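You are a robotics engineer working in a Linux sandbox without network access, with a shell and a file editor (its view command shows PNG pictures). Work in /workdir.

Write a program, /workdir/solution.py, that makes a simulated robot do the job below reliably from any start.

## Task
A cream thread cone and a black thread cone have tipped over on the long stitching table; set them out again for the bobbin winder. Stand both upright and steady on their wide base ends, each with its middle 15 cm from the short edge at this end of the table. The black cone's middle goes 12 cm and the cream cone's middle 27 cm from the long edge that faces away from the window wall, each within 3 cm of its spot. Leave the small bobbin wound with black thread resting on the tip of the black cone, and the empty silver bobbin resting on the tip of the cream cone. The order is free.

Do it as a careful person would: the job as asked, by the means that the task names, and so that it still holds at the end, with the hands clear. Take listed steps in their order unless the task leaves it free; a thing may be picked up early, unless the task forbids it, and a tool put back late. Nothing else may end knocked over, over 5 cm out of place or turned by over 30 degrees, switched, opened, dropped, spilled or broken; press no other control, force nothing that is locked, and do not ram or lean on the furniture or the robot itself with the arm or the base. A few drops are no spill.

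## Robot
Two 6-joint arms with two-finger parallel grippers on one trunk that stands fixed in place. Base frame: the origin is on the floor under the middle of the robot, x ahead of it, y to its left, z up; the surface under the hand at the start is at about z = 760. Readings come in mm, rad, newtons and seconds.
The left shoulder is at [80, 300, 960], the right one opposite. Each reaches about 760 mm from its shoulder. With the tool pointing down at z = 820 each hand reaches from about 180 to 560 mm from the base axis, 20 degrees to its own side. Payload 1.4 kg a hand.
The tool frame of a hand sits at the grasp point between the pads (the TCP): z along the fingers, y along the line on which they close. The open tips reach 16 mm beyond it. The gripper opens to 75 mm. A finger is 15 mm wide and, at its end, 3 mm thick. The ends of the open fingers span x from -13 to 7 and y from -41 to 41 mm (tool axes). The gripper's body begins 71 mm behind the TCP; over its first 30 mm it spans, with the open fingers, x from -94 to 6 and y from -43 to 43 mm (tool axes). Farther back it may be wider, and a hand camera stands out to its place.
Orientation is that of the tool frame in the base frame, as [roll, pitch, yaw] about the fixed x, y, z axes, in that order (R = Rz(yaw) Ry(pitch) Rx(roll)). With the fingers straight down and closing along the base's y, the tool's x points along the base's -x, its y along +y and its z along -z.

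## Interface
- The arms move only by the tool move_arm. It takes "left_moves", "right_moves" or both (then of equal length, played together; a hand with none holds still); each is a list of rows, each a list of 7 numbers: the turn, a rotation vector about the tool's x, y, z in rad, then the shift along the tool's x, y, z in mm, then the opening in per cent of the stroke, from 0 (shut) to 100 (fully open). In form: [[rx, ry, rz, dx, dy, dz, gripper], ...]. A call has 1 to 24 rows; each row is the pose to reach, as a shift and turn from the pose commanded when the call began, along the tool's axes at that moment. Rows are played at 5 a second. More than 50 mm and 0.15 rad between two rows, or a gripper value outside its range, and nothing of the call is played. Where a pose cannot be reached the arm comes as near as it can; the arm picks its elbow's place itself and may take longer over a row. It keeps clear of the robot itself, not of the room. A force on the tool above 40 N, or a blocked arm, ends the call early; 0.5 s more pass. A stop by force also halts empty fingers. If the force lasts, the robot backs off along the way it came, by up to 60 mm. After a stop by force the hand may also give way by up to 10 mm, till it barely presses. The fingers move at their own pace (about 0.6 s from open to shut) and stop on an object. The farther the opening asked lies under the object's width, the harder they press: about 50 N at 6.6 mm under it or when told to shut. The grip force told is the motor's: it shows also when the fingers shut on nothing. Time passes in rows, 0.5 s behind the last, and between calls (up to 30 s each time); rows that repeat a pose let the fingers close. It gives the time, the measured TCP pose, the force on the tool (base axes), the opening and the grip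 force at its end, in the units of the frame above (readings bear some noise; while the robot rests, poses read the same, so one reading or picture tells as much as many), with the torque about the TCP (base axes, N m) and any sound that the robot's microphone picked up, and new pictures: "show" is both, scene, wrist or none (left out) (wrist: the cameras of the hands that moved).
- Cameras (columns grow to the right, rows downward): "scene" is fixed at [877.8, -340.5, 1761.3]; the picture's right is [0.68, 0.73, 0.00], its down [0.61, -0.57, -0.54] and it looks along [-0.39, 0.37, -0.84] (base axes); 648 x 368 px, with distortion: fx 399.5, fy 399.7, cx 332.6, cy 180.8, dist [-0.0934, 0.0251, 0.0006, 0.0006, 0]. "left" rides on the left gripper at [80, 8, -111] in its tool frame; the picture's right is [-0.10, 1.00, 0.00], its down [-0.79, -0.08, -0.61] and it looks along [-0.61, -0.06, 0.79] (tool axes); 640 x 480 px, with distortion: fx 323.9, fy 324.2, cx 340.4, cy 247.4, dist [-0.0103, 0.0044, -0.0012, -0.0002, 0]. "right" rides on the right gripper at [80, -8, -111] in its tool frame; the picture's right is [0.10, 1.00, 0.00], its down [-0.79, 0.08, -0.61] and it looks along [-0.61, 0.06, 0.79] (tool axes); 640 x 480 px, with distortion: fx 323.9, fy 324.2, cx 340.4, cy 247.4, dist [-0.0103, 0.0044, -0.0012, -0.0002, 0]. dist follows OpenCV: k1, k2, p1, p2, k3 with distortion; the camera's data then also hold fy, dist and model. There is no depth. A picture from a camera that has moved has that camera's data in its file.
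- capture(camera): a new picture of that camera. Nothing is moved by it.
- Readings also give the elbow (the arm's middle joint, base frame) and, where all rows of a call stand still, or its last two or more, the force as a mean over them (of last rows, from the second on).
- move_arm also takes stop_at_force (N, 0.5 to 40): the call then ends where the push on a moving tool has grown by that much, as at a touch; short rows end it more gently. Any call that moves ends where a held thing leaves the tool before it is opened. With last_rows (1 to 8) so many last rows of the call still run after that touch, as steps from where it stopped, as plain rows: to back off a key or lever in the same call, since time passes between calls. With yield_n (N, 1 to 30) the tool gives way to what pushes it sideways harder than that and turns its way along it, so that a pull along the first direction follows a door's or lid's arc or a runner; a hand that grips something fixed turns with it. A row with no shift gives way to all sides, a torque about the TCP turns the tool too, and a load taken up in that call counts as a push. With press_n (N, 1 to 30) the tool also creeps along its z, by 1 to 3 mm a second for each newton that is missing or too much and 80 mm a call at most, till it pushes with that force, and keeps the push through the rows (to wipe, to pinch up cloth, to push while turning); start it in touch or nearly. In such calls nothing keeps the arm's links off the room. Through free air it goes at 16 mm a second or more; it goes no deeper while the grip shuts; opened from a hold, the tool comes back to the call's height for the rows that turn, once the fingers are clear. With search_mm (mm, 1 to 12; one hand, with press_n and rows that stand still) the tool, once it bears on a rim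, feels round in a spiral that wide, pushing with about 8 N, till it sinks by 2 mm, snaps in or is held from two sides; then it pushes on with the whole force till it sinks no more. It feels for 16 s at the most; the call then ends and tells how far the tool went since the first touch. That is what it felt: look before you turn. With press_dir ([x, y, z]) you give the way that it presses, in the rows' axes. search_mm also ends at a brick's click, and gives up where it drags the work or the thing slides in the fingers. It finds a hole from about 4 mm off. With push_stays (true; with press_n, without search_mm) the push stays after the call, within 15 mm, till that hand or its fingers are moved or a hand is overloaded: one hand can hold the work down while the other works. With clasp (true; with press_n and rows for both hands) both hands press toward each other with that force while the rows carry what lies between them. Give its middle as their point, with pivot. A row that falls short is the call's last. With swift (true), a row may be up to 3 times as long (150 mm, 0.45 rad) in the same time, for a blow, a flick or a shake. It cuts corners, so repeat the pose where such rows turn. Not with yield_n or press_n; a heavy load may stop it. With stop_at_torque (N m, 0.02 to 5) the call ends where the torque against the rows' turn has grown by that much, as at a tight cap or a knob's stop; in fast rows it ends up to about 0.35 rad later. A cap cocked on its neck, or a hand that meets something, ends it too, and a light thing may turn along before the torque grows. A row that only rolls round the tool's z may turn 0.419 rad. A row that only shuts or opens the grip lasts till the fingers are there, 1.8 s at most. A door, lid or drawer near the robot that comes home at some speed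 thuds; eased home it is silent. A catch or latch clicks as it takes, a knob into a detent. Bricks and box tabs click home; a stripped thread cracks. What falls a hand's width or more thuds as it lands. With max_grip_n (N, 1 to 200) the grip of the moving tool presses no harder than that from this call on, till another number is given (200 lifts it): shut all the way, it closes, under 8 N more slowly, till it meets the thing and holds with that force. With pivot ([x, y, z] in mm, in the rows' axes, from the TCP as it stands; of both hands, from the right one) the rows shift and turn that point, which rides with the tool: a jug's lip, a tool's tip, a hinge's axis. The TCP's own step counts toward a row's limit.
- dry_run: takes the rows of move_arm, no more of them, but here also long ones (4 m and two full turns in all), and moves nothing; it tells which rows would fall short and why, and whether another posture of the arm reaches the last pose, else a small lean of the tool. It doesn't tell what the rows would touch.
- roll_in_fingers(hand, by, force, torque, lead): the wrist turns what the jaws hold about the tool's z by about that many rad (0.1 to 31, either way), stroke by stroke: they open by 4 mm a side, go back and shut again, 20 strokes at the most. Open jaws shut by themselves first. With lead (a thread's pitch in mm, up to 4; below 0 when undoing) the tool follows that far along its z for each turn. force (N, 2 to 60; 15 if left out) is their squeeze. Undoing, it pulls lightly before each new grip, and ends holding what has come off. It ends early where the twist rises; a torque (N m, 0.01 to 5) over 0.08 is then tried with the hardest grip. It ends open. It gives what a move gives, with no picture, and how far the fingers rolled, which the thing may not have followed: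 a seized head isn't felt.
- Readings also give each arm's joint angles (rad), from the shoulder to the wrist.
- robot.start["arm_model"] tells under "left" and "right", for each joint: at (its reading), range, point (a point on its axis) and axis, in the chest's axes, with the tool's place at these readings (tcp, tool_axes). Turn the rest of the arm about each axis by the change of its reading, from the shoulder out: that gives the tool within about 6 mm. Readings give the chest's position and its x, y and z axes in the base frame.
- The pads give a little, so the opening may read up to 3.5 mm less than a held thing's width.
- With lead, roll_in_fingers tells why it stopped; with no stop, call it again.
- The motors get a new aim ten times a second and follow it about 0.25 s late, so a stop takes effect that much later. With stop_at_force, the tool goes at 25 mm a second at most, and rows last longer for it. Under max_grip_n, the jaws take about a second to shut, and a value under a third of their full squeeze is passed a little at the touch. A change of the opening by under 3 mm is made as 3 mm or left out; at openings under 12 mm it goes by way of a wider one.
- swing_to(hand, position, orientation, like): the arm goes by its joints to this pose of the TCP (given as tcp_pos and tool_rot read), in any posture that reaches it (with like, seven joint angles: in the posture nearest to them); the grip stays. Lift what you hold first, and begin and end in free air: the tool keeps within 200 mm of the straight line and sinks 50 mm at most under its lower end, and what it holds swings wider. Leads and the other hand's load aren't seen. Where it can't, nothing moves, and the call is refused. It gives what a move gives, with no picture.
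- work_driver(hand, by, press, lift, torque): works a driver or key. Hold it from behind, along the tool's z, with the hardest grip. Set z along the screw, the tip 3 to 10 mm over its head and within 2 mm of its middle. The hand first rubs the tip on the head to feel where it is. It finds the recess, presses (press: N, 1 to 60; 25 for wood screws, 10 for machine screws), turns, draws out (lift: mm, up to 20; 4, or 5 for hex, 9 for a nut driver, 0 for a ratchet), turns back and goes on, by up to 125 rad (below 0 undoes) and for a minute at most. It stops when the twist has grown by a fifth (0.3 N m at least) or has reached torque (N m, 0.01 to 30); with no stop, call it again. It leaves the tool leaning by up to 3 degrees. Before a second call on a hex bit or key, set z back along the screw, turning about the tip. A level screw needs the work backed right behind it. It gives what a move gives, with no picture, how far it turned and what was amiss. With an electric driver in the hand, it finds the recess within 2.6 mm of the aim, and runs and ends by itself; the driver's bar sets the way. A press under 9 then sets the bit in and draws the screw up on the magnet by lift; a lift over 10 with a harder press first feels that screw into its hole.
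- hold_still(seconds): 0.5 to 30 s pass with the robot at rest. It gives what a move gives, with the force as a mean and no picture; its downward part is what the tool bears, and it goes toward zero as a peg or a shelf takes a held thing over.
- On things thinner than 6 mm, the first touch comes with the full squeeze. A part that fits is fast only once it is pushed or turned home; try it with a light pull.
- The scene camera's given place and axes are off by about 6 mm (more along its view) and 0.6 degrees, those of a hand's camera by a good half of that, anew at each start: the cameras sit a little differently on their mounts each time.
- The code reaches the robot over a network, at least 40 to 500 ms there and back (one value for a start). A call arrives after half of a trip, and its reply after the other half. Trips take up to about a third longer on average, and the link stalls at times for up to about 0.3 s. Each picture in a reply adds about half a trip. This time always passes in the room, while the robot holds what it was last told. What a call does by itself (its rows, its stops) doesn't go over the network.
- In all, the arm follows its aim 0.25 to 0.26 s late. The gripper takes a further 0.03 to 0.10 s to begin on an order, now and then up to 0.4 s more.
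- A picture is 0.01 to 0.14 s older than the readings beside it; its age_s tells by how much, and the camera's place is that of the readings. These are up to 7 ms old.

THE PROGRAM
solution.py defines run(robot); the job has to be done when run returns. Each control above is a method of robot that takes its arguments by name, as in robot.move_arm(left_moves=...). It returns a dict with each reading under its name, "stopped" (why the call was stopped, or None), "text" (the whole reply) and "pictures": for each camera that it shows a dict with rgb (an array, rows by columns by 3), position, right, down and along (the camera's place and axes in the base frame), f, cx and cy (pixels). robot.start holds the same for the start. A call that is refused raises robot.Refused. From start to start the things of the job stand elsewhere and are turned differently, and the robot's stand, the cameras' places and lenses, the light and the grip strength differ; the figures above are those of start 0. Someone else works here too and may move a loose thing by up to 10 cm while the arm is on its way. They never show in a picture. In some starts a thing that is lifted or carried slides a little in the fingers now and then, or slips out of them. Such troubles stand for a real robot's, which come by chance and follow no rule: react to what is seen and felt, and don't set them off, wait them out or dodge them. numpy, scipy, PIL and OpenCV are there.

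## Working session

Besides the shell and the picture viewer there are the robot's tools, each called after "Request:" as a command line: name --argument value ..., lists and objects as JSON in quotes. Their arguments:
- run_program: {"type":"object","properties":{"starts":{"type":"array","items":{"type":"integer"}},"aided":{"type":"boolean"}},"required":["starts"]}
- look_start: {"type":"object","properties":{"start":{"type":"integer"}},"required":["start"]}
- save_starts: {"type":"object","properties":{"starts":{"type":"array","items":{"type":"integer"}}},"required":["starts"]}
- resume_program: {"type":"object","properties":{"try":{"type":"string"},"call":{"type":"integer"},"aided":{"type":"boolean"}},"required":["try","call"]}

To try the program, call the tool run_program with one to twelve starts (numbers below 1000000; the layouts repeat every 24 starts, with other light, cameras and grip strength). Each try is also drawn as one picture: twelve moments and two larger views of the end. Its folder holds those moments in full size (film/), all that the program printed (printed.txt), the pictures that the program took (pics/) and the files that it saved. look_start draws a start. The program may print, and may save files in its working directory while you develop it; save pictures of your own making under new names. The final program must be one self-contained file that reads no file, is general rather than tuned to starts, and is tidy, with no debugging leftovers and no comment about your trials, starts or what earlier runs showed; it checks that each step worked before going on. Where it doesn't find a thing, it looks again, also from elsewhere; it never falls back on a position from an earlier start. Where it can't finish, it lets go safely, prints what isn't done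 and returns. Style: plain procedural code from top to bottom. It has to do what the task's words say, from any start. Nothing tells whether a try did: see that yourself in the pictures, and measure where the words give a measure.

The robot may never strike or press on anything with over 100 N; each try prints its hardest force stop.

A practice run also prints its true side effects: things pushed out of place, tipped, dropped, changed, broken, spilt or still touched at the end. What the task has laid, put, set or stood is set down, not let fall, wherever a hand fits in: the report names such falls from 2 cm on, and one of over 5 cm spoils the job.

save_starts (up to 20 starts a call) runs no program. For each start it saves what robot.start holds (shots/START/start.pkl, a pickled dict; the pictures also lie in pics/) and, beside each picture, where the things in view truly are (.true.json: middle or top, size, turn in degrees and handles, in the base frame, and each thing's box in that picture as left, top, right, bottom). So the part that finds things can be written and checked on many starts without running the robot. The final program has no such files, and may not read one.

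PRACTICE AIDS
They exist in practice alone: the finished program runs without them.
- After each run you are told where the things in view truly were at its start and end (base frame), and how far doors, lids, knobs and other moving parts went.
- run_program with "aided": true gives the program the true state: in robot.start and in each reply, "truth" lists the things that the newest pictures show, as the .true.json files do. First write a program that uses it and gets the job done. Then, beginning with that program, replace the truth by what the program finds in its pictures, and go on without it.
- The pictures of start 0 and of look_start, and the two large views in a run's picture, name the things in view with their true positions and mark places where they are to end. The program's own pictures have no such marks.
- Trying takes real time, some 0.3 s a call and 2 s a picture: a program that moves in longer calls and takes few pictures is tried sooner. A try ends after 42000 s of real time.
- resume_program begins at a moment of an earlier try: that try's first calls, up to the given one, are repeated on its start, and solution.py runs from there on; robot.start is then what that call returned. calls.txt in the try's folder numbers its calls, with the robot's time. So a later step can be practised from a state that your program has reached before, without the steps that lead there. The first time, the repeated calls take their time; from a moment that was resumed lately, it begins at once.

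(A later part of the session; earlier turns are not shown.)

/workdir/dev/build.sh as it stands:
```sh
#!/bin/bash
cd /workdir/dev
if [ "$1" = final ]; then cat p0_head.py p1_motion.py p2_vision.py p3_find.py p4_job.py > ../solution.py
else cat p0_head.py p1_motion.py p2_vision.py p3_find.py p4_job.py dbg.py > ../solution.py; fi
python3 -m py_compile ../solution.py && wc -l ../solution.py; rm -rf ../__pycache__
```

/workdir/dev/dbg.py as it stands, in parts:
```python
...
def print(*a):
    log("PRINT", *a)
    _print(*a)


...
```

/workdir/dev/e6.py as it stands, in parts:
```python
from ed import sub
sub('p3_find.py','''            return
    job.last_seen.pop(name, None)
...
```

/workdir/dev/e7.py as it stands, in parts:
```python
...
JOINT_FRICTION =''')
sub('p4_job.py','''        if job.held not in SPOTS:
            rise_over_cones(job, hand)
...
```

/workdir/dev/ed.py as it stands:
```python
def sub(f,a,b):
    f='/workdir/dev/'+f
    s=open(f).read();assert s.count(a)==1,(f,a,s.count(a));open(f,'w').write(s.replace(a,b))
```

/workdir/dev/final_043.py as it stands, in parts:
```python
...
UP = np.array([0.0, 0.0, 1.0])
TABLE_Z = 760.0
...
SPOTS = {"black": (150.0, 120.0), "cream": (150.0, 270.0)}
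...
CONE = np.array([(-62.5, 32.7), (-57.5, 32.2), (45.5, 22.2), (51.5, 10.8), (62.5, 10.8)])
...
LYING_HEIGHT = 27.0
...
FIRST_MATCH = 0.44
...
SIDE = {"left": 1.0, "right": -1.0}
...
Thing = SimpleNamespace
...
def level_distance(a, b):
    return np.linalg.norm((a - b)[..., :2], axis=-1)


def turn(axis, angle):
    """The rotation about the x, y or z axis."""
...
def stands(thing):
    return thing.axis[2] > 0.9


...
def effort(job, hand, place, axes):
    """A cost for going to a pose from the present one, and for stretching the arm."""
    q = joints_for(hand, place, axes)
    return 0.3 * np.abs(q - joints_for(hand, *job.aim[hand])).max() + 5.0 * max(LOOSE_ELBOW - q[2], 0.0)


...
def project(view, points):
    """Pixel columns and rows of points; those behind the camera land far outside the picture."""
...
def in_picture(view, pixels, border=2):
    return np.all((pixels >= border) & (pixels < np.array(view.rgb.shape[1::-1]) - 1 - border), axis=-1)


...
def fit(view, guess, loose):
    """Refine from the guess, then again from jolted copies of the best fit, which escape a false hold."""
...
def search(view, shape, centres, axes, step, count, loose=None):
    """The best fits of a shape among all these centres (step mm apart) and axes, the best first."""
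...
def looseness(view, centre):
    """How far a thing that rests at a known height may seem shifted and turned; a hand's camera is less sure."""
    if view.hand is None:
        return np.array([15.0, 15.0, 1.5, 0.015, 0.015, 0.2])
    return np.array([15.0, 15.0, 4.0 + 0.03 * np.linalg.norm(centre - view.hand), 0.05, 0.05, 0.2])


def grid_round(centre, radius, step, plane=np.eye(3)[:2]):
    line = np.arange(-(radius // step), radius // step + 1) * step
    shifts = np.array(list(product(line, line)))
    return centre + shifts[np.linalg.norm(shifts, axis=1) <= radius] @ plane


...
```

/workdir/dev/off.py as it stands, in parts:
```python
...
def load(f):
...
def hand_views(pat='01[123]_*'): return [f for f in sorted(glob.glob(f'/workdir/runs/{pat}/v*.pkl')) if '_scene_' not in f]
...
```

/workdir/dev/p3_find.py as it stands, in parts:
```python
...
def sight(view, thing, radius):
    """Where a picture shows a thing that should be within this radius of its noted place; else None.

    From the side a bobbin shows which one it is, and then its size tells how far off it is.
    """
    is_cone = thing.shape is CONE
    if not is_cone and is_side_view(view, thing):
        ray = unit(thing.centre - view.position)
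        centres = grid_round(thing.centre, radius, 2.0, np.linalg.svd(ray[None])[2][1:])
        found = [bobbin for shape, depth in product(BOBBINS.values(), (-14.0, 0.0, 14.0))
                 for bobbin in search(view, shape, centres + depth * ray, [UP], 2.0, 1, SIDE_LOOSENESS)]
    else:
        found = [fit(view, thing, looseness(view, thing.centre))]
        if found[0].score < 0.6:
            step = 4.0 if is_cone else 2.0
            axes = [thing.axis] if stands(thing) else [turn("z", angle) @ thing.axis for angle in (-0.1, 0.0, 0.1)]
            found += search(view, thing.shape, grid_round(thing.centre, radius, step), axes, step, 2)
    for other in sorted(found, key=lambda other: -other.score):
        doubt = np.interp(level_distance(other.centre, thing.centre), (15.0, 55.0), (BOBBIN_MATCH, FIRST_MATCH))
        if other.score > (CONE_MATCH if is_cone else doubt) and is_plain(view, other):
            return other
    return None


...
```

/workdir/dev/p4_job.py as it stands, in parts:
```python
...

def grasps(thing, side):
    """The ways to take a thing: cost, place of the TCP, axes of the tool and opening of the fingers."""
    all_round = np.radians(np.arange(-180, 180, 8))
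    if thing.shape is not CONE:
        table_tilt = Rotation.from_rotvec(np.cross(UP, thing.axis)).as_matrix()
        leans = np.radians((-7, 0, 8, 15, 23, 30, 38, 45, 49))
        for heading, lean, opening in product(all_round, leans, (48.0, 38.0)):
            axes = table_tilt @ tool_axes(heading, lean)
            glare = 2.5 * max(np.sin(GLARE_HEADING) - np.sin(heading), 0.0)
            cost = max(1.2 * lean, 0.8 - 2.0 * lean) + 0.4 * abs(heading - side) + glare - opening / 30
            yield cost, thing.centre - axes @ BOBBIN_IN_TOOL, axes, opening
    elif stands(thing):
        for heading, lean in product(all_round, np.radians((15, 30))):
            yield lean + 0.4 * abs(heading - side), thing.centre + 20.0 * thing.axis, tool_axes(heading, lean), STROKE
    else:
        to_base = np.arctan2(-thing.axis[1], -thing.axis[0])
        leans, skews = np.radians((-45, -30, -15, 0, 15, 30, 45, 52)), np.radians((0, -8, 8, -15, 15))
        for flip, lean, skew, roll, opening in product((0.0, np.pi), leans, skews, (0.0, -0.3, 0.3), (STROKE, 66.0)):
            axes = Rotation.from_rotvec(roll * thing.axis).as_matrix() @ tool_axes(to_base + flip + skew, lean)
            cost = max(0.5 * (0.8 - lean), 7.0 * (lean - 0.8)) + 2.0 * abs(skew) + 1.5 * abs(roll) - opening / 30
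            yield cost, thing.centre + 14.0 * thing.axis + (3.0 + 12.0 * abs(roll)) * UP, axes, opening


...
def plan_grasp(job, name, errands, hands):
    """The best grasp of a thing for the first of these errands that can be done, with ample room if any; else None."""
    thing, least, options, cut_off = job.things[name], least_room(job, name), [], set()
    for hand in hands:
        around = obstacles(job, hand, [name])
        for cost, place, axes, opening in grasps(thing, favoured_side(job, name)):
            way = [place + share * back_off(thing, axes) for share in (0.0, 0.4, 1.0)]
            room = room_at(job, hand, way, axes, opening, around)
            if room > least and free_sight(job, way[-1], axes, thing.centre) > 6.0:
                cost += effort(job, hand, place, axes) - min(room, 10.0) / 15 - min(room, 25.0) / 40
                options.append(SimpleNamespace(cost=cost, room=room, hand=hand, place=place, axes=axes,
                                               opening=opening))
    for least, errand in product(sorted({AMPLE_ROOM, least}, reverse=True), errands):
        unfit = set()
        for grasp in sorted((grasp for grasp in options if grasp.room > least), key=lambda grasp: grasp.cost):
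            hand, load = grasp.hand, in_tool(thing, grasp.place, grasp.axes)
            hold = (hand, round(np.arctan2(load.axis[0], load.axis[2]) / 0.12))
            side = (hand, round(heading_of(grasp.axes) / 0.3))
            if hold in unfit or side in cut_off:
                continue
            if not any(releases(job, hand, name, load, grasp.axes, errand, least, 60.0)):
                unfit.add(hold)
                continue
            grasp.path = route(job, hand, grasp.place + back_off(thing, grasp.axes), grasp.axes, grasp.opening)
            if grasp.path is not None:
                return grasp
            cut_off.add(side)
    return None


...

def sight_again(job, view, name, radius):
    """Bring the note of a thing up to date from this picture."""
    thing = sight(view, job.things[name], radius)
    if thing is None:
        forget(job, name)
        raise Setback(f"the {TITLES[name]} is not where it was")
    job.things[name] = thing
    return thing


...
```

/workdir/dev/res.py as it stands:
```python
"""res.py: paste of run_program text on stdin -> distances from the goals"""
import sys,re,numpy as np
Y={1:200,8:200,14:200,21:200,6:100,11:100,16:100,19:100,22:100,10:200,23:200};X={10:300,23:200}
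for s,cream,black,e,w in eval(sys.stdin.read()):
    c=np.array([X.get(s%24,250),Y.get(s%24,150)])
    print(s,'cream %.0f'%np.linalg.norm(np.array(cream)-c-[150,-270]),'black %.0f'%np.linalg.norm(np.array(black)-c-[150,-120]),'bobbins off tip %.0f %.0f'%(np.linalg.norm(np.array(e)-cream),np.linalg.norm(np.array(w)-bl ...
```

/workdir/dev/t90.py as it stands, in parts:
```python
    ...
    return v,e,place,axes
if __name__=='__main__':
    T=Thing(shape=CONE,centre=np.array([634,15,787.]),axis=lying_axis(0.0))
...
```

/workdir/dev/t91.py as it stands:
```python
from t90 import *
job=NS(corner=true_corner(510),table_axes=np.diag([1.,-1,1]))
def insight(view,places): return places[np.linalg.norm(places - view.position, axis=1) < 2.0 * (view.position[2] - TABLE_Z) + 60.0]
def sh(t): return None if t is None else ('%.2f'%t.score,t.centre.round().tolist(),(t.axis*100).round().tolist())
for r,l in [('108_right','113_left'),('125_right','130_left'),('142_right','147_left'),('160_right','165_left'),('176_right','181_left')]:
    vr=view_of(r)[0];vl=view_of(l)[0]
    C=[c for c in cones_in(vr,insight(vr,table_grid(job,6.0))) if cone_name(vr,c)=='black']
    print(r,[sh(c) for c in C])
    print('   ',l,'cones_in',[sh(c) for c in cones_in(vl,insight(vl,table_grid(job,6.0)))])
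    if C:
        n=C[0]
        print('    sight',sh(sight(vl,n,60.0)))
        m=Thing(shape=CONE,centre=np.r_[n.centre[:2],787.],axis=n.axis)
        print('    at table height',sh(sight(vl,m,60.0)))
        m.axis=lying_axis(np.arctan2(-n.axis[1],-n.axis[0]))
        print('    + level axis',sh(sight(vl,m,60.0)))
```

```bash
cd /workdir/dev && rm -rf old10 && mkdir old10 && cp p?_*.py old10/ && python3 - <<'E'
from ed import sub
sub('p3_find.py','''        found = [fit(view, thing, looseness(view, thing.centre))]
        if found[0].score < 0.6:
            step = 4.0 if is_cone else 2.0
            axes = [thing.axis] if stands(thing) else [turn("z", angle) @ thing.axis for angle in (-0.1, 0.0, 0.1)]
            found += search(view, thing.shape, grid_round(thing.centre, radius, step), axes, step, 2)
''','''        found, step = [fit(view, thing, looseness(view, thing.centre))], 4.0 if is_cone else 2.0
        axes = [thing.axis] if stands(thing) else [turn("z", angle) @ thing.axis for angle in (-0.1, 0.0, 0.1)]
        if found[0].score < 0.6:
            found += search(view, thing.shape, grid_round(thing.centre, radius, step), axes, step, 2)
        if is_cone and max(other.score for other in found) < FIRST_MATCH:  # the hands see it at different heights
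            too_high = thing.centre[2] - TABLE_Z - (CONE[-1, 0] if stands(thing) else LYING_HEIGHT)
            found += search(view, CONE, grid_round(thing.centre - too_high * UP, radius, step), axes, step, 2)
''')
sub('p4_job.py','''def grasps(thing, side):''','''def is_shunned(job, name, hand):
    """After some attempts the hands take turns: one camera may see what the other does not."""
    return job.attempts[name] > 2 and hand == tuple(SIDE)[job.attempts[name] % 2]


def grasps(thing, side):''')
sub('p4_job.py','''                cost += effort(job, hand, place, axes) - min(room, 10.0) / 15 - min(room, 25.0) / 40
''','''                cost += effort(job, hand, place, axes) - min(room, 10.0) / 15 - min(room, 25.0) / 40
                cost += 1.5 * is_shunned(job, name, hand)
''')
E
python3 t91.py | grep -E "sight|right"
cat > t92.py <<'E'
from off import *
import re,random
from multiprocessing import Pool
src=open('old10/p3_find.py').read()
exec(re.search(r'def sight\(.*?\n\n\n',src,re.S).group(0).replace('def sight','def sight_old'))
def one(f):
    job,v,T=load(f);out=[]
    if v.hand is None: return out
    rng=np.random.default_rng(abs(hash(f))%2**31)
    cones=[np.array(t['centre']) for t in T if 'cone' in t['name']]
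    for name in SPOTS:
        if name not in job.things or not cones: continue
        n=job.things[name]
        if not in_picture(v,project(v,n.centre),10) or np.linalg.norm(n.centre-v.position)>420: continue
        a=rng.uniform(0,6.28)
        for kind,shift in (('noted',np.zeros(3)),('height',np.array([0,0,rng.choice([-22,22])])),('absent',np.array([110*np.cos(a),110*np.sin(a),rng.uniform(-15,15)]))):
            m=Thing(shape=CONE,centre=n.centre+shift,axis=n.axis)
            r=[]
            for g in (sight_old,sight):
                s=g(v,m,60.0)
                r.append('none' if s is None else 'ok' if min(level_distance(s.centre,c) for c in cones)<38 else 'false')
            out.append((kind,*r,f,name))
    return out
if __name__=='__main__':
    F=hand_views('04[12]_*');random.seed(1);random.shuffle(F)
    from collections import Counter
    R=sum(Pool(2).map(one,F[:420],4),[])
    for k,c in sorted(Counter(r[:3] for r in R).items()): print(k,c)
    for r in R:
        if r[2]=='false' and r[1]!='false': print(r)
E
OMP_NUM_THREADS=1 OPENBLAS_NUM_THREADS=1 timeout 560 python3 t92.py
```

```text
108_right []
125_right [('0.64', [633.0, 26.0, 805.0], [-99.0, -0.0, -13.0])]
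    sight ('0.48', [625.0, 28.0, 779.0], [-100.0, 3.0, -6.0])
142_right [('0.63', [633.0, 26.0, 805.0], [-99.0, 0.0, -13.0])]
    sight ('0.50', [625.0, 28.0, 779.0], [-100.0, 3.0, -5.0])
160_right [('0.61', [633.0, 26.0, 805.0], [-99.0, 0.0, -13.0])]
    sight ('0.49', [625.0, 28.0, 779.0], [-100.0, 3.0, -6.0])
176_right [('0.62', [632.0, 26.0, 805.0], [-99.0, 0.0, -13.0])]
    sight ('0.51', [625.0, 28.0, 779.0], [-100.0, 3.0, -5.0])
('absent', 'false', 'false') 1
('absent', 'none', 'none') 389
('absent', 'none', 'ok') 6
('absent', 'ok', 'ok') 50
('height', 'false', 'false') 1
('height', 'none', 'none') 45
('height', 'none', 'ok') 41
('height', 'ok', 'ok') 359
('noted', 'false', 'ok') 1
('noted', 'none', 'none') 41
('noted', 'none', 'ok') 1
('noted', 'ok', 'ok') 403
```

```bash
cd /workdir/dev && ./build.sh final && cp ../solution.py final_045.py && grep -cE "dbg|truth|open\(|pickle|imwrite" ../solution.py; awk 'length>120' ../solution.py | wc -l; python3 -m py_compile ../solution.py && diff final_043.py final_045.py
```

```text
1745 ../solution.py
0
0
995c995,996
<         found = [fit(view, thing, looseness(view, thing.centre))]
---
>         found, step = [fit(view, thing, looseness(view, thing.centre))], 4.0 if is_cone else 2.0
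>         axes = [thing.axis] if stands(thing) else [turn("z", angle) @ thing.axis for angle in (-0.1, 0.0, 0.1)]
997,998d997
<             step = 4.0 if is_cone else 2.0
<             axes = [thing.axis] if stands(thing) else [turn("z", angle) @ thing.axis for angle in (-0.1, 0.0, 0.1)]
999a999,1001
>         if is_cone and max(other.score for other in found) < FIRST_MATCH:  # the hands see it at different heights
>             too_high = thing.centre[2] - TABLE_Z - (CONE[-1, 0] if stands(thing) else LYING_HEIGHT)
>             found += search(view, CONE, grid_round(thing.centre - too_high * UP, radius, step), axes, step, 2)
1213a1216,1220
> def is_shunned(job, name, hand):
>     """After some attempts the hands take turns: one camera may see what the other does not."""
>     return job.attempts[name] > 2 and hand == tuple(SIDE)[job.attempts[name] % 2]
> 
> 
1309a1317
>                 cost += 1.5 * is_shunned(job, name, hand)
```

Request:
run_program --starts '[510,516,517,518,519,520,521,522,523,524,525,526]'

```text
start 510: the program ran to its end; ended at 336 s after 241 calls; force stops 0; side effects: none; picture: runs/045_start510/film.png
truly, at the start (base frame, mm): thread cone middle [633.0, -100.0, 787.0], turned -90.0 degrees; thread cone middle [634.0, 15.0, 787.0], turned -90.0 degrees; empty bobbin middle [579.0, -157.0, 766.0], turned 174.0 degrees; bobbin middle [404.0, -97.0, 765.0], turned -66.0 degrees; thread cone middle [817.0, -340.0, 822.0], turned 29.0 degrees
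truly, at the end (base frame, mm): thread cone middle [408.0, -162.0, 822.0], turned -136.0 degrees; thread cone middle [389.0, -16.0, 822.0], turned -22.0 degrees; empty bobbin middle [409.0, -162.0, 891.0], turned -170.0 degrees; bobbin middle [388.0, -14.0, 890.0], turned -88.0 degrees

start 516: the program ran to its end; ended at 426 s after 292 calls; force stops 0; side effects: none; picture: runs/045_start516/film.png
truly, at the start (base frame, mm): thread cone middle [633.0, -50.0, 787.0], turned -90.0 degrees; third stitching row table top top [2450.0, -150.0, 760.0], turned -180.0 degrees; thread cone middle [634.0, 65.0, 787.0], turned -90.0 degrees; empty bobbin middle [504.0, -98.0, 766.0], turned -65.0 degrees; bobbin middle [394.0, 94.0, 765.0], turned 79.0 degrees; thread cone middle [797.0, -290.0, 822.0], turned 29.0 degrees
truly, at the end (base frame, mm): thread cone middle [397.0, -126.0, 822.0], turned -132.0 degrees; third stitching row table top top [2450.0, -150.0, 760.0], turned -180.0 degrees; thread cone middle [398.0, 32.0, 822.0], turned -17.0 degrees; empty bobbin middle [398.0, -127.0, 891.0], turned -98.0 degrees; bobbin middle [398.0, 32.0, 890.0], turned 47.0 degrees

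start 517: the program ran to its end; ended at 350 s after 258 calls; force stops 0; side effects: none; picture: runs/045_start517/film.png
truly, at the start (base frame, mm): thread cone middle [633.0, -50.0, 787.0], turned -90.0 degrees; thread cone middle [634.0, 65.0, 787.0], turned -90.0 degrees; empty bobbin middle [562.0, -249.0, 766.0], turned -88.0 degrees; bobbin middle [319.0, 82.0, 765.0], turned 86.0 degrees; thread cone middle [785.0, -290.0, 822.0], turned 29.0 degrees
truly, at the end (base frame, mm): thread cone middle [395.0, -125.0, 822.0], turned -135.0 degrees; thread cone middle [408.0, 22.0, 822.0], turned -21.0 degrees; empty bobbin middle [396.0, -124.0, 891.0], turned -130.0 degrees; bobbin middle [409.0, 23.0, 890.0], turned 38.0 degrees
Setback: the empty bobbin is not where it was.

start 518: the program ran to its end; ended at 308 s after 213 calls; force stops 0; side effects: none; picture: runs/045_start518/film.png
truly, at the start (base frame, mm): thread cone middle [633.0, 0.0, 787.0], turned -90.0 degrees; thread cone middle [634.0, 115.0, 787.0], turned -90.0 degrees; empty bobbin middle [618.0, -83.0, 766.0], turned 72.0 degrees; bobbin middle [495.0, 101.0, 765.0], turned -25.0 degrees
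truly, at the end (base frame, mm): thread cone middle [390.0, -71.0, 822.0], turned -142.0 degrees; thread cone middle [393.0, 82.0, 822.0], turned 2.0 degrees; empty bobbin middle [394.0, -70.0, 891.0], turned 55.0 degrees; bobbin middle [393.0, 81.0, 890.0], turned -79.0 degrees
Setback: the right arm stopped: stopped in row 8 (right hand): the held thing left the tool; the commanded pose is now the measured one.

start 519: the program ran to its end; ended at 356 s after 246 calls; force stops 0; side effects: none; picture: runs/045_start519/film.png
truly, at the start (base frame, mm): thread cone middle [633.0, -50.0, 787.0], turned -90.0 degrees; thread cone middle [634.0, 65.0, 787.0], turned -90.0 degrees; empty bobbin middle [585.0, -298.0, 766.0], turned -25.0 degrees; bobbin middle [552.0, 66.0, 765.0], turned 109.0 degrees
truly, at the end (base frame, mm): thread cone middle [393.0, -127.0, 822.0], turned -177.0 degrees; thread cone middle [396.0, 43.0, 822.0], turned -19.0 degrees; empty bobbin middle [394.0, -127.0, 891.0], turned -48.0 degrees; bobbin middle [399.0, 43.0, 890.0], turned 79.0 degrees
Setback: the cream cone stands 64 mm off its spot.

start 520: the program ran to its end; ended at 378 s after 243 calls; force stops 0; side effects: none; picture: runs/045_start520/film.png
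truly, at the start (base frame, mm): thread cone middle [633.0, -102.0, 787.0], turned -91.0 degrees; thread cone middle [634.0, 17.0, 787.0], turned -90.0 degrees; empty bobbin middle [590.0, -161.0, 766.0], turned 26.0 degrees; bobbin middle [612.0, 50.0, 765.0], turned 65.0 degrees
truly, at the end (base frame, mm): thread cone middle [393.0, -176.0, 822.0], turned -148.0 degrees; thread cone middle [396.0, -29.0, 822.0], turned -56.0 degrees; empty bobbin middle [395.0, -178.0, 891.0], turned 11.0 degrees; bobbin middle [399.0, -29.0, 890.0], turned 87.0 degrees
Setback: the black cone stands 22 mm off its spot.

start 521: the program ran to its end; ended at 397 s after 250 calls; force stops 0; side effects: none; picture: runs/045_start521/film.png
truly, at the start (base frame, mm): thread cone middle [633.0, -50.0, 787.0], turned -90.0 degrees; thread cone middle [634.0, 65.0, 787.0], turned -90.0 degrees; empty bobbin middle [517.0, -127.0, 766.0], turned -69.0 degrees; bobbin middle [387.0, 94.0, 765.0], turned 138.0 degrees; thread cone middle [784.0, -290.0, 822.0], turned 29.0 degrees
truly, at the end (base frame, mm): thread cone middle [395.0, -110.0, 822.0], turned -128.0 degrees; thread cone middle [390.0, 33.0, 822.0], turned -25.0 degrees; empty bobbin middle [396.0, -109.0, 891.0], turned -81.0 degrees; bobbin middle [392.0, 33.0, 890.0], turned 105.0 degrees
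Setback: the empty bobbin is not where it was.

start 522: the program ran to its end; ended at 451 s after 298 calls; force stops 0; side effects: none; picture: runs/045_start522/film.png
truly, at the start (base frame, mm): thread cone middle [633.0, -50.0, 787.0], turned -90.0 degrees; thread cone middle [634.0, 63.0, 787.0], turned -90.0 degrees; empty bobbin middle [644.0, -312.0, 766.0], turned -143.0 degrees; bobbin middle [659.0, 98.0, 765.0], turned 27.0 degrees
truly, at the end (base frame, mm): thread cone middle [390.0, -120.0, 822.0], turned -137.0 degrees; thread cone middle [386.0, 34.0, 822.0], turned -26.0 degrees; empty bobbin middle [392.0, -119.0, 891.0], turned -119.0 degrees; bobbin middle [387.0, 34.0, 890.0], turned -60.0 degrees
Setback: the wound bobbin is not where it was.
Setback: there is no room to take the wound bobbin.

start 523: the program ran to its end; ended at 350 s after 222 calls; force stops 0; side effects: none; picture: runs/045_start523/film.png
truly, at the start (base frame, mm): thread cone middle [633.0, -100.0, 787.0], turned -90.0 degrees; thread cone middle [634.0, 15.0, 787.0], turned -90.0 degrees; empty bobbin middle [591.0, -360.0, 766.0], turned -99.0 degrees; bobbin middle [623.0, -39.0, 765.0], turned -129.0 degrees
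truly, at the end (base frame, mm): thread cone middle [402.0, -184.0, 822.0], turned -141.0 degrees; thread cone middle [400.0, -16.0, 822.0], turned -16.0 degrees; empty bobbin middle [405.0, -184.0, 891.0], turned -115.0 degrees; bobbin middle [399.0, -15.0, 890.0], turned -115.0 degrees

start 524: the program ran to its end; ended at 325 s after 211 calls; force stops 0; side effects: none; picture: runs/045_start524/film.png
truly, at the start (base frame, mm): thread cone middle [633.0, -50.0, 787.0], turned -90.0 degrees; thread cone middle [634.0, 65.0, 787.0], turned -90.0 degrees; empty bobbin middle [343.0, -306.0, 766.0], turned 28.0 degrees; bobbin middle [294.0, 122.0, 765.0], turned 30.0 degrees; thread cone middle [754.0, -290.0, 822.0], turned 29.0 degrees; thread cone middle [834.0, -290.0, 822.0], turned 12.0 degrees
truly, at the end (base frame, mm): thread cone middle [400.0, -135.0, 822.0], turned -138.0 degrees; thread cone middle [405.0, 19.0, 822.0], turned -17.0 degrees; empty bobbin middle [401.0, -134.0, 891.0], turned 21.0 degrees; bobbin middle [408.0, 17.0, 890.0], turned -24.0 degrees

start 525: the program ran to its end; ended at 543 s after 362 calls; force stops 0; side effects: none; picture: runs/045_start525/film.png
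truly, at the start (base frame, mm): thread cone middle [633.0, 0.0, 787.0], turned -90.0 degrees; thread cone middle [634.0, 115.0, 787.0], turned -90.0 degrees; empty bobbin middle [366.0, -282.0, 766.0], turned -51.0 degrees; bobbin middle [312.0, 62.0, 765.0], turned -111.0 degrees; thread cone middle [685.0, -240.0, 822.0], turned 29.0 degrees; thread cone middle [765.0, -240.0, 822.0], turned 12.0 degrees
truly, at the end (base frame, mm): thread cone middle [397.0, -70.0, 822.0], turned 179.0 degrees; thread cone middle [394.0, 75.0, 822.0], turned -18.0 degrees; empty bobbin middle [401.0, -70.0, 891.0], turned -103.0 degrees; bobbin middle [395.0, 76.0, 890.0], turned -134.0 degrees
Setback: the wound bobbin is not where it was.
Setback: the cream cone stands 22 mm off its spot.
Setback: nothing was there to bear on.

start 526: the program ran to its end; ended at 308 s after 235 calls; force stops 0; side effects: none; picture: runs/045_start526/film.png
truly, at the start (base frame, mm): thread cone middle [633.0, -100.0, 787.0], turned -90.0 degrees; thread cone middle [634.0, 15.0, 787.0], turned -90.0 degrees; empty bobbin middle [423.0, -357.0, 766.0], turned 151.0 degrees; bobbin middle [307.0, -61.0, 765.0], turned -163.0 degrees; thread cone middle [699.0, -340.0, 822.0], turned 29.0 degrees; thread cone middle [779.0, -340.0, 822.0], turned 12.0 degrees
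truly, at the end (base frame, mm): thread cone middle [409.0, -169.0, 822.0], turned -148.0 degrees; thread cone middle [390.0, -25.0, 822.0], turned -174.0 degrees; empty bobbin middle [410.0, -170.0, 891.0], turned 134.0 degrees; bobbin middle [393.0, -24.0, 890.0], turned 93.0 degrees
Setback: the black cone stands 17 mm off its spot.
```

```bash
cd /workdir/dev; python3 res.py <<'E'
[(510,(408,-162),(389,-16),(409,-162),(388,-14)),
(516,(397,-126),(398,32),(398,-127),(398,32)),
(517,(395,-125),(408,22),(396,-124),(409,23)),
(518,(390,-71),(393,82),(394,-70),(393,81)),
(519,(393,-127),(396,43),(394,-127),(399,43)),
(520,(393,-176),(396,-29),(395,-178),(399,-29)),
(521,(395,-110),(390,33),(396,-109),(392,33)),
(522,(390,-120),(386,34),(392,-119),(387,34)),
(523,(402,-184),(400,-16),(405,-184),(399,-15)),
(524,(400,-135),(405,19),(401,-134),(408,17)),
(525,(397,-70),(394,75),(401,-70),(395,76)),
(526,(409,-169),(390,-25),(410,-170),(393,-24))]
E
```

```text
510 cream 11 black 12 bobbins off tip 1 2
516 cream 7 black 3 bobbins off tip 1 0
517 cream 7 black 11 bobbins off tip 1 1
518 cream 10 black 7 bobbins off tip 4 1
519 cream 10 black 14 bobbins off tip 1 3
520 cream 9 black 10 bobbins off tip 3 3
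521 cream 11 black 10 bobbins off tip 1 2
522 cream 10 black 15 bobbins off tip 2 1
523 cream 14 black 4 bobbins off tip 3 1
524 cream 15 black 12 bobbins off tip 1 4
525 cream 3 black 8 bobbins off tip 4 1
526 cream 9 black 11 bobbins off tip 1 3
```

Request:
run_program --starts '[527,528,529,530,531,532,533,535,536,537,538,539]'

```text
start 527: the program ran to its end; ended at 309 s after 196 calls; force stops 0; side effects: none; picture: runs/046_start527/film.png
truly, at the start (base frame, mm): thread cone middle [583.0, 0.0, 787.0], turned -90.0 degrees; thread cone middle [584.0, 115.0, 787.0], turned -90.0 degrees; empty bobbin middle [502.0, -23.0, 766.0], turned 174.0 degrees; bobbin middle [268.0, 154.0, 765.0], turned 30.0 degrees; thread cone middle [757.0, -240.0, 822.0], turned 29.0 degrees
truly, at the end (base frame, mm): thread cone middle [349.0, -65.0, 822.0], turned -23.0 degrees; thread cone middle [345.0, 70.0, 822.0], turned -17.0 degrees; empty bobbin middle [350.0, -67.0, 891.0], turned 142.0 degrees; bobbin middle [345.0, 71.0, 890.0], turned -26.0 degrees

start 528: the program ran to its end; ended at 452 s after 286 calls; force stops 0; side effects: none; picture: runs/046_start528/film.png
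truly, at the start (base frame, mm): thread cone middle [633.0, -50.0, 787.0], turned -90.0 degrees; thread cone middle [634.0, 65.0, 787.0], turned -90.0 degrees; empty bobbin middle [517.0, -350.0, 766.0], turned -13.0 degrees; bobbin middle [395.0, -58.0, 765.0], turned 120.0 degrees
truly, at the end (base frame, mm): thread cone middle [407.0, -122.0, 822.0], turned -128.0 degrees; thread cone middle [402.0, 28.0, 822.0], turned -23.0 degrees; empty bobbin middle [410.0, -118.0, 891.0], turned -135.0 degrees; bobbin middle [405.0, 32.0, 890.0], turned 83.0 degrees
Setback: the left arm stopped: stopped in row 8 (left hand): the held thing left the tool; the commanded pose is now the measured one.

start 529: the program ran to its end; ended at 389 s after 282 calls; force stops 0; side effects: bobbin tipped; picture: runs/046_start529/film.png
truly, at the start (base frame, mm): thread cone middle [633.0, 0.0, 787.0], turned -90.0 degrees; thread cone middle [634.0, 115.0, 787.0], turned -90.0 degrees; empty bobbin middle [658.0, -236.0, 766.0], turned -26.0 degrees; bobbin middle [583.0, 73.0, 765.0], turned 96.0 degrees
truly, at the end (base frame, mm): thread cone middle [401.0, -76.0, 822.0], turned -135.0 degrees; thread cone middle [399.0, 74.0, 822.0], turned -19.0 degrees; empty bobbin middle [403.0, -75.0, 891.0], turned -10.0 degrees; bobbin middle [399.0, 72.0, 890.0], turned -32.0 degrees
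Setback: the wound bobbin does not rest on the tip.

start 530: the program ran to its end; ended at 396 s after 255 calls; force stops 0; side effects: none; picture: runs/046_start530/film.png
truly, at the start (base frame, mm): thread cone middle [633.0, -50.0, 787.0], turned -90.0 degrees; thread cone middle [634.0, 65.0, 787.0], turned -90.0 degrees; empty bobbin middle [290.0, -307.0, 766.0], turned -96.0 degrees; bobbin middle [330.0, -45.0, 765.0], turned -3.0 degrees; thread cone middle [657.0, -290.0, 822.0], turned 29.0 degrees; thread cone middle [737.0, -290.0, 822.0], turned 12.0 degrees
truly, at the end (base frame, mm): thread cone middle [402.0, -103.0, 822.0], turned -139.0 degrees; thread cone middle [394.0, 20.0, 822.0], turned -63.0 degrees; empty bobbin middle [404.0, -102.0, 891.0], turned -127.0 degrees; bobbin middle [393.0, 21.0, 890.0], turned 15.0 degrees; thread cone middle [657.0, -290.0, 822.0], turned 29.0 degrees
Setback: the black cone stands 31 mm off its spot.
Setback: there is no room to take the cream cone.

start 531: the program ran to its end; ended at 441 s after 288 calls; force stops 0; side effects: none; picture: runs/046_start531/film.png
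truly, at the start (base frame, mm): thread cone middle [633.0, -50.0, 787.0], turned -90.0 degrees; thread cone middle [634.0, 65.0, 787.0], turned -90.0 degrees; empty bobbin middle [519.0, -267.0, 766.0], turned -122.0 degrees; bobbin middle [280.0, 125.0, 765.0], turned -97.0 degrees; thread cone middle [744.0, -290.0, 822.0], turned 29.0 degrees; thread cone middle [824.0, -290.0, 822.0], turned 12.0 degrees
truly, at the end (base frame, mm): thread cone middle [391.0, -132.0, 822.0], turned -136.0 degrees; thread cone middle [393.0, 43.0, 822.0], turned -19.0 degrees; empty bobbin middle [393.0, -131.0, 891.0], turned -130.0 degrees; bobbin middle [394.0, 41.0, 890.0], turned 86.0 degrees
Setback: the wound bobbin is not where it was.
Setback: the wound bobbin does not rest on the tip.

start 532: the program ran to its end; ended at 389 s after 200 calls; force stops 0; side effects: none; picture: runs/046_start532/film.png
truly, at the start (base frame, mm): thread cone middle [633.0, -50.0, 787.0], turned -90.0 degrees; thread cone middle [634.0, 65.0, 787.0], turned -90.0 degrees; empty bobbin middle [629.0, -115.0, 766.0], turned -167.0 degrees; bobbin middle [607.0, 28.0, 765.0], turned -9.0 degrees
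truly, at the end (base frame, mm): thread cone middle [402.0, -121.0, 822.0], turned -136.0 degrees; thread cone middle [396.0, 29.0, 822.0], turned -20.0 degrees; empty bobbin middle [401.0, -121.0, 891.0], turned -176.0 degrees; bobbin middle [400.0, 27.0, 890.0], turned 20.0 degrees

start 533: the program ran to its end; ended at 448 s after 301 calls; force stops 0; side effects: none; picture: runs/046_start533/film.png
truly, at the start (base frame, mm): thread cone middle [633.0, -50.0, 787.0], turned -90.0 degrees; thread cone middle [629.0, 69.0, 787.0], turned -91.0 degrees; empty bobbin middle [672.0, -270.0, 766.0], turned -121.0 degrees; bobbin middle [398.0, -40.0, 765.0], turned -146.0 degrees
truly, at the end (base frame, mm): thread cone middle [414.0, -127.0, 822.0], turned -118.0 degrees; thread cone middle [401.0, 33.0, 822.0], turned 41.0 degrees; empty bobbin middle [414.0, -128.0, 891.0], turned -136.0 degrees; bobbin middle [401.0, 34.0, 890.0], turned -180.0 degrees
Setback: the left arm stopped: stopped in row 10 (left hand): the held thing left the tool; the commanded pose is now the measured one.
Setback: the right arm stopped: stopped in row 9 (right hand): the held thing left the tool; the commanded pose is now the measured one.

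start 535: the program ran to its end; ended at 346 s after 241 calls; force stops 0; side effects: none; picture: runs/046_start535/film.png
truly, at the start (base frame, mm): thread cone middle [633.0, -50.0, 787.0], turned -90.0 degrees; thread cone middle [634.0, 65.0, 787.0], turned -90.0 degrees; empty bobbin middle [477.0, -228.0, 766.0], turned 137.0 degrees; bobbin middle [423.0, 106.0, 765.0], turned -146.0 degrees; thread cone middle [703.0, -290.0, 822.0], turned 29.0 degrees; thread cone middle [783.0, -290.0, 822.0], turned 12.0 degrees
truly, at the end (base frame, mm): thread cone middle [400.0, -131.0, 822.0], turned -137.0 degrees; thread cone middle [402.0, 30.0, 822.0], turned -21.0 degrees; empty bobbin middle [402.0, -130.0, 891.0], turned 121.0 degrees; bobbin middle [404.0, 32.0, 890.0], turned -175.0 degrees
Setback: the empty bobbin is not where it was.

start 536: the program ran to its end; ended at 347 s after 252 calls; force stops 0; side effects: none; picture: runs/046_start536/film.png
truly, at the start (base frame, mm): thread cone middle [633.0, 0.0, 787.0], turned -90.0 degrees; thread cone middle [634.0, 115.0, 787.0], turned -90.0 degrees; empty bobbin middle [406.0, -239.0, 766.0], turned 70.0 degrees; bobbin middle [319.0, -9.0, 765.0], turned 68.0 degrees; thread cone middle [670.0, -240.0, 822.0], turned 29.0 degrees; thread cone middle [750.0, -240.0, 822.0], turned 12.0 degrees
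truly, at the end (base frame, mm): thread cone middle [390.0, -78.0, 822.0], turned -130.0 degrees; thread cone middle [392.0, 81.0, 822.0], turned -55.0 degrees; empty bobbin middle [392.0, -76.0, 891.0], turned 61.0 degrees; bobbin middle [394.0, 81.0, 890.0], turned 20.0 degrees; thread cone middle [670.0, -240.0, 822.0], turned 29.0 degrees
Setback: the black cone stands 20 mm off its spot.

start 537: the program ran to its end; ended at 537 s after 326 calls; force stops 0; side effects: none; picture: runs/046_start537/film.png
truly, at the start (base frame, mm): thread cone middle [621.0, -9.0, 786.0], turned 124.0 degrees; thread cone middle [634.0, 67.0, 786.0], turned -90.0 degrees; empty bobbin middle [682.0, -76.0, 766.0], turned -52.0 degrees; bobbin middle [531.0, -12.0, 765.0], turned -51.0 degrees
truly, at the end (base frame, mm): thread cone middle [393.0, -120.0, 822.0], turned 126.0 degrees; third stitching row table top top [2450.0, -150.0, 760.0], turned -180.0 degrees; thread cone middle [394.0, 30.0, 822.0], turned -28.0 degrees; empty bobbin middle [395.0, -119.0, 891.0], turned -71.0 degrees; bobbin middle [394.0, 29.0, 890.0], turned -50.0 degrees
Setback: the right arm stopped: stopped in row 13 (right hand): the held thing left the tool; the commanded pose is now the measured one.
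While drawing back: something is in the way of the right arm.
While drawing back: something is in the way of the right arm.
Setback: the cream cone is not where it was.
Setback: something is in the way of the right arm.
Setback: the empty bobbin is not where it was.

start 538: the program ran to its end; ended at 474 s after 301 calls; force stops 0; side effects: none; picture: runs/046_start538/film.png
truly, at the start (base frame, mm): thread cone middle [683.0, 0.0, 787.0], turned -90.0 degrees; thread cone middle [684.0, 115.0, 787.0], turned -90.0 degrees; empty bobbin middle [623.0, -82.0, 766.0], turned -25.0 degrees; bobbin middle [514.0, 167.0, 765.0], turned 100.0 degrees
truly, at the end (base frame, mm): thread cone middle [457.0, -77.0, 822.0], turned 73.0 degrees; thread cone middle [453.0, 87.0, 822.0], turned 29.0 degrees; empty bobbin middle [459.0, -76.0, 891.0], turned -49.0 degrees; bobbin middle [454.0, 87.0, 890.0], turned 104.0 degrees
Setback: the black cone stands 24 mm off its spot.
Setback: the black cone is not where it was.

start 539: the program ran to its end; ended at 358 s after 222 calls; force stops 0; side effects: none; picture: runs/046_start539/film.png
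truly, at the start (base frame, mm): thread cone middle [633.0, -100.0, 787.0], turned -90.0 degrees; thread cone middle [634.0, 15.0, 787.0], turned -90.0 degrees; empty bobbin middle [478.0, -255.0, 766.0], turned 98.0 degrees; bobbin middle [273.0, 70.0, 765.0], turned -109.0 degrees; thread cone middle [742.0, -340.0, 822.0], turned 29.0 degrees; thread cone middle [822.0, -340.0, 822.0], turned 12.0 degrees
truly, at the end (base frame, mm): thread cone middle [402.0, -175.0, 822.0], turned -139.0 degrees; thread cone middle [395.0, -28.0, 822.0], turned -19.0 degrees; empty bobbin middle [406.0, -174.0, 891.0], turned 75.0 degrees; bobbin middle [391.0, -25.0, 890.0], turned 148.0 degrees
```

```bash
cd /workdir/dev; python3 res.py <<'E'
[(527,(349,-65),(345,70),(350,-67),(345,71)),
(528,(407,-122),(402,28),(410,-118),(405,32)),
(529,(401,-76),(399,74),(403,-75),(399,72)),
(530,(402,-103),(394,20),(404,-102),(393,21)),
(531,(391,-132),(393,43),(393,-131),(394,41)),
(532,(402,-121),(396,29),(401,-121),(400,27)),
(533,(414,-127),(401,33),(414,-128),(401,34)),
(535,(400,-131),(402,30),(402,-130),(404,32)),
(536,(390,-78),(392,81),(392,-76),(394,81)),
(537,(393,-120),(394,30),(395,-119),(394,29)),
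(538,(457,-77),(453,87),(459,-76),(454,87)),
(539,(402,-175),(395,-28),(406,-174),(391,-25))]
E
for s in 529 531 537; do echo $s; ls ../runs/046_start$s/pics | grep -v json | sed 's/.png//' | tr '\n' ' '; echo; done
```

```text
527 cream 5 black 11 bobbins off tip 2 1
528 cream 7 black 3 bobbins off tip 5 5
529 cream 6 black 6 bobbins off tip 2 2
530 cream 17 black 12 bobbins off tip 2 1
531 cream 15 black 15 bobbins off tip 2 2
532 cream 2 black 4 bobbins off tip 1 4
533 cream 16 black 3 bobbins off tip 1 1
535 cream 11 black 2 bobbins off tip 2 3
536 cream 13 black 8 bobbins off tip 3 2
537 cream 7 black 6 bobbins off tip 2 1
538 cream 10 black 8 bobbins off tip 2 1
539 cream 5 black 9 bobbins off tip 4 5
529
000_left 000_right 000_scene 004_scene 006_right 007_right 010_right 011_right 014_right 015_right 019_left 020_left 023_left 024_left 026_left 027_left 030_left 031_left 036_left 037_left 041_left 042_left 045_scene 050_left 051_left 055_right 056_right 059_right 060_right 063_right 064_right 066_right 067_right 069_right 070_right 075_right 076_right 080_right 081_right 085_scene 089_right 090_right 094_right 095_right 099_left 100_left 103_left 104_left 106_left 107_left 110_left 111_left 117_left 118_left 123_left 124_left 126_left 127_left 128_left 129_left 134_left 135_left 140_left 141_left 148_left 149_left 154_left 155_left 161_left 162_left 164_left 165_left 168_left 169_left 171_left 172_left 174_left 175_left 179_right 180_right 182_right 183_right 185_right 186_right 190_left 191_left 193_left 194_left 198_right 199_right 201_right 202_right 206_right 207_right 211_right 212_right 216_right 217_right 222_right 223_right 225_right 226_right 227_right 228_right 230_right 231_right 236_right 237_right 243_right 244_right 249_right 250_right 252_right 253_right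 256_right 257_right 259_right 260_right 263_right 264_right 269_right 270_right 274_right 275_right 278_right 279_right 280_right 281_right 284_right 285_right 292_right 293_right 299_right 300_right 303_left 304_left 308_right 309_right 311_right 312_right 314_right 315_right 
531
000_left 000_right 000_scene 004_scene 006_right 007_right 010_right 011_right 014_right 015_right 020_left 021_left 024_left 025_left 027_left 028_left 031_left 032_left 037_left 038_left 042_left 043_left 046_scene 051_left 052_left 056_right 057_right 060_right 061_right 064_right 065_right 067_right 068_right 070_right 071_right 076_right 077_right 080_right 081_right 084_scene 088_right 089_right 093_right 094_right 097_right 098_right 101_right 102_right 104_right 105_right 108_right 109_right 114_right 115_right 120_right 121_right 123_right 124_right 125_right 126_right 128_right 129_right 136_right 137_right 142_right 143_right 149_right 150_right 153_right 154_right 156_right 157_right 161_right 162_right 164_right 165_right 168_right 169_right 171_right 172_right 174_right 175_right 178_right 179_right 183_left 184_left 186_left 187_left 190_left 191_left 193_left 196_left 197_left 201_left 202_left 206_left 207_left 208_left 209_left 211_left 212_left 220_left 221_left 227_left 228_left 230_left 231_left 233_left 234_left 237_left 238_left 240_left 241_left 244_right 245_right 248_right 249_right 251_right 252_right 254_right 255_right 260_left 261_left 263_left 264_left 266_left 267_left 271_left 272_left 276_left 277_left 279_left 280_left 281_left 282_left 285_left 286_left 293_left 294_left 302_left 303_left 308_left 309_left 311_left 312_left 316_right 317_right 319_right 320_right 322_right 323_right 
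537
000_left 000_right 000_scene 004_scene 006_right 007_right 010_right 011_right 014_right 015_right 018_right 019_right 022_right 023_right 025_right 026_right 029_right 030_right 035_right 036_right 042_right 043_right 050_right 051_right 066_left 067_left 071_left 072_left 074_left 075_left 078_left 079_left 084_left 085_left 089_left 090_left 093_scene 097_left 098_left 102_right 103_right 106_right 107_right 111_left 112_left 116_right 117_right 119_right 120_right 123_right 124_right 128_right 129_right 131_right 133_right 135_right 136_right 139_right 140_right 142_right 143_right 145_right 147_right 151_right 152_right 155_right 156_right 160_right 161_right 164_right 165_right 168_scene 172_right 173_right 175_right 176_right 180_left 181_left 184_left 185_left 188_left 189_left 192_left 193_left 198_left 199_left 204_left 205_left 207_left 208_left 209_left 210_left 215_left 216_left 224_left 225_left 230_left 231_left 237_left 238_left 241_right 242_right 245_right 246_right 249_right 250_right 252_right 253_right 255_right 256_right 259_right 260_right 262_right 263_right 265_right 266_right 268_right 269_right 272_right 273_right 276_right 277_right 280_right 281_right 286_right 287_right 292_right 293_right 295_right 296_right 306_right 307_right 309_right 310_right 312_right 313_right 317_right 318_right 322_right 323_right 326_right 327_right 328_right 329_right 331_right 332_right 338_right 339_right 345_right 346_right 351_right 352_right 355_right 356_right 358_right 359_right 361_right 362_right 364_right 365_right 
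```

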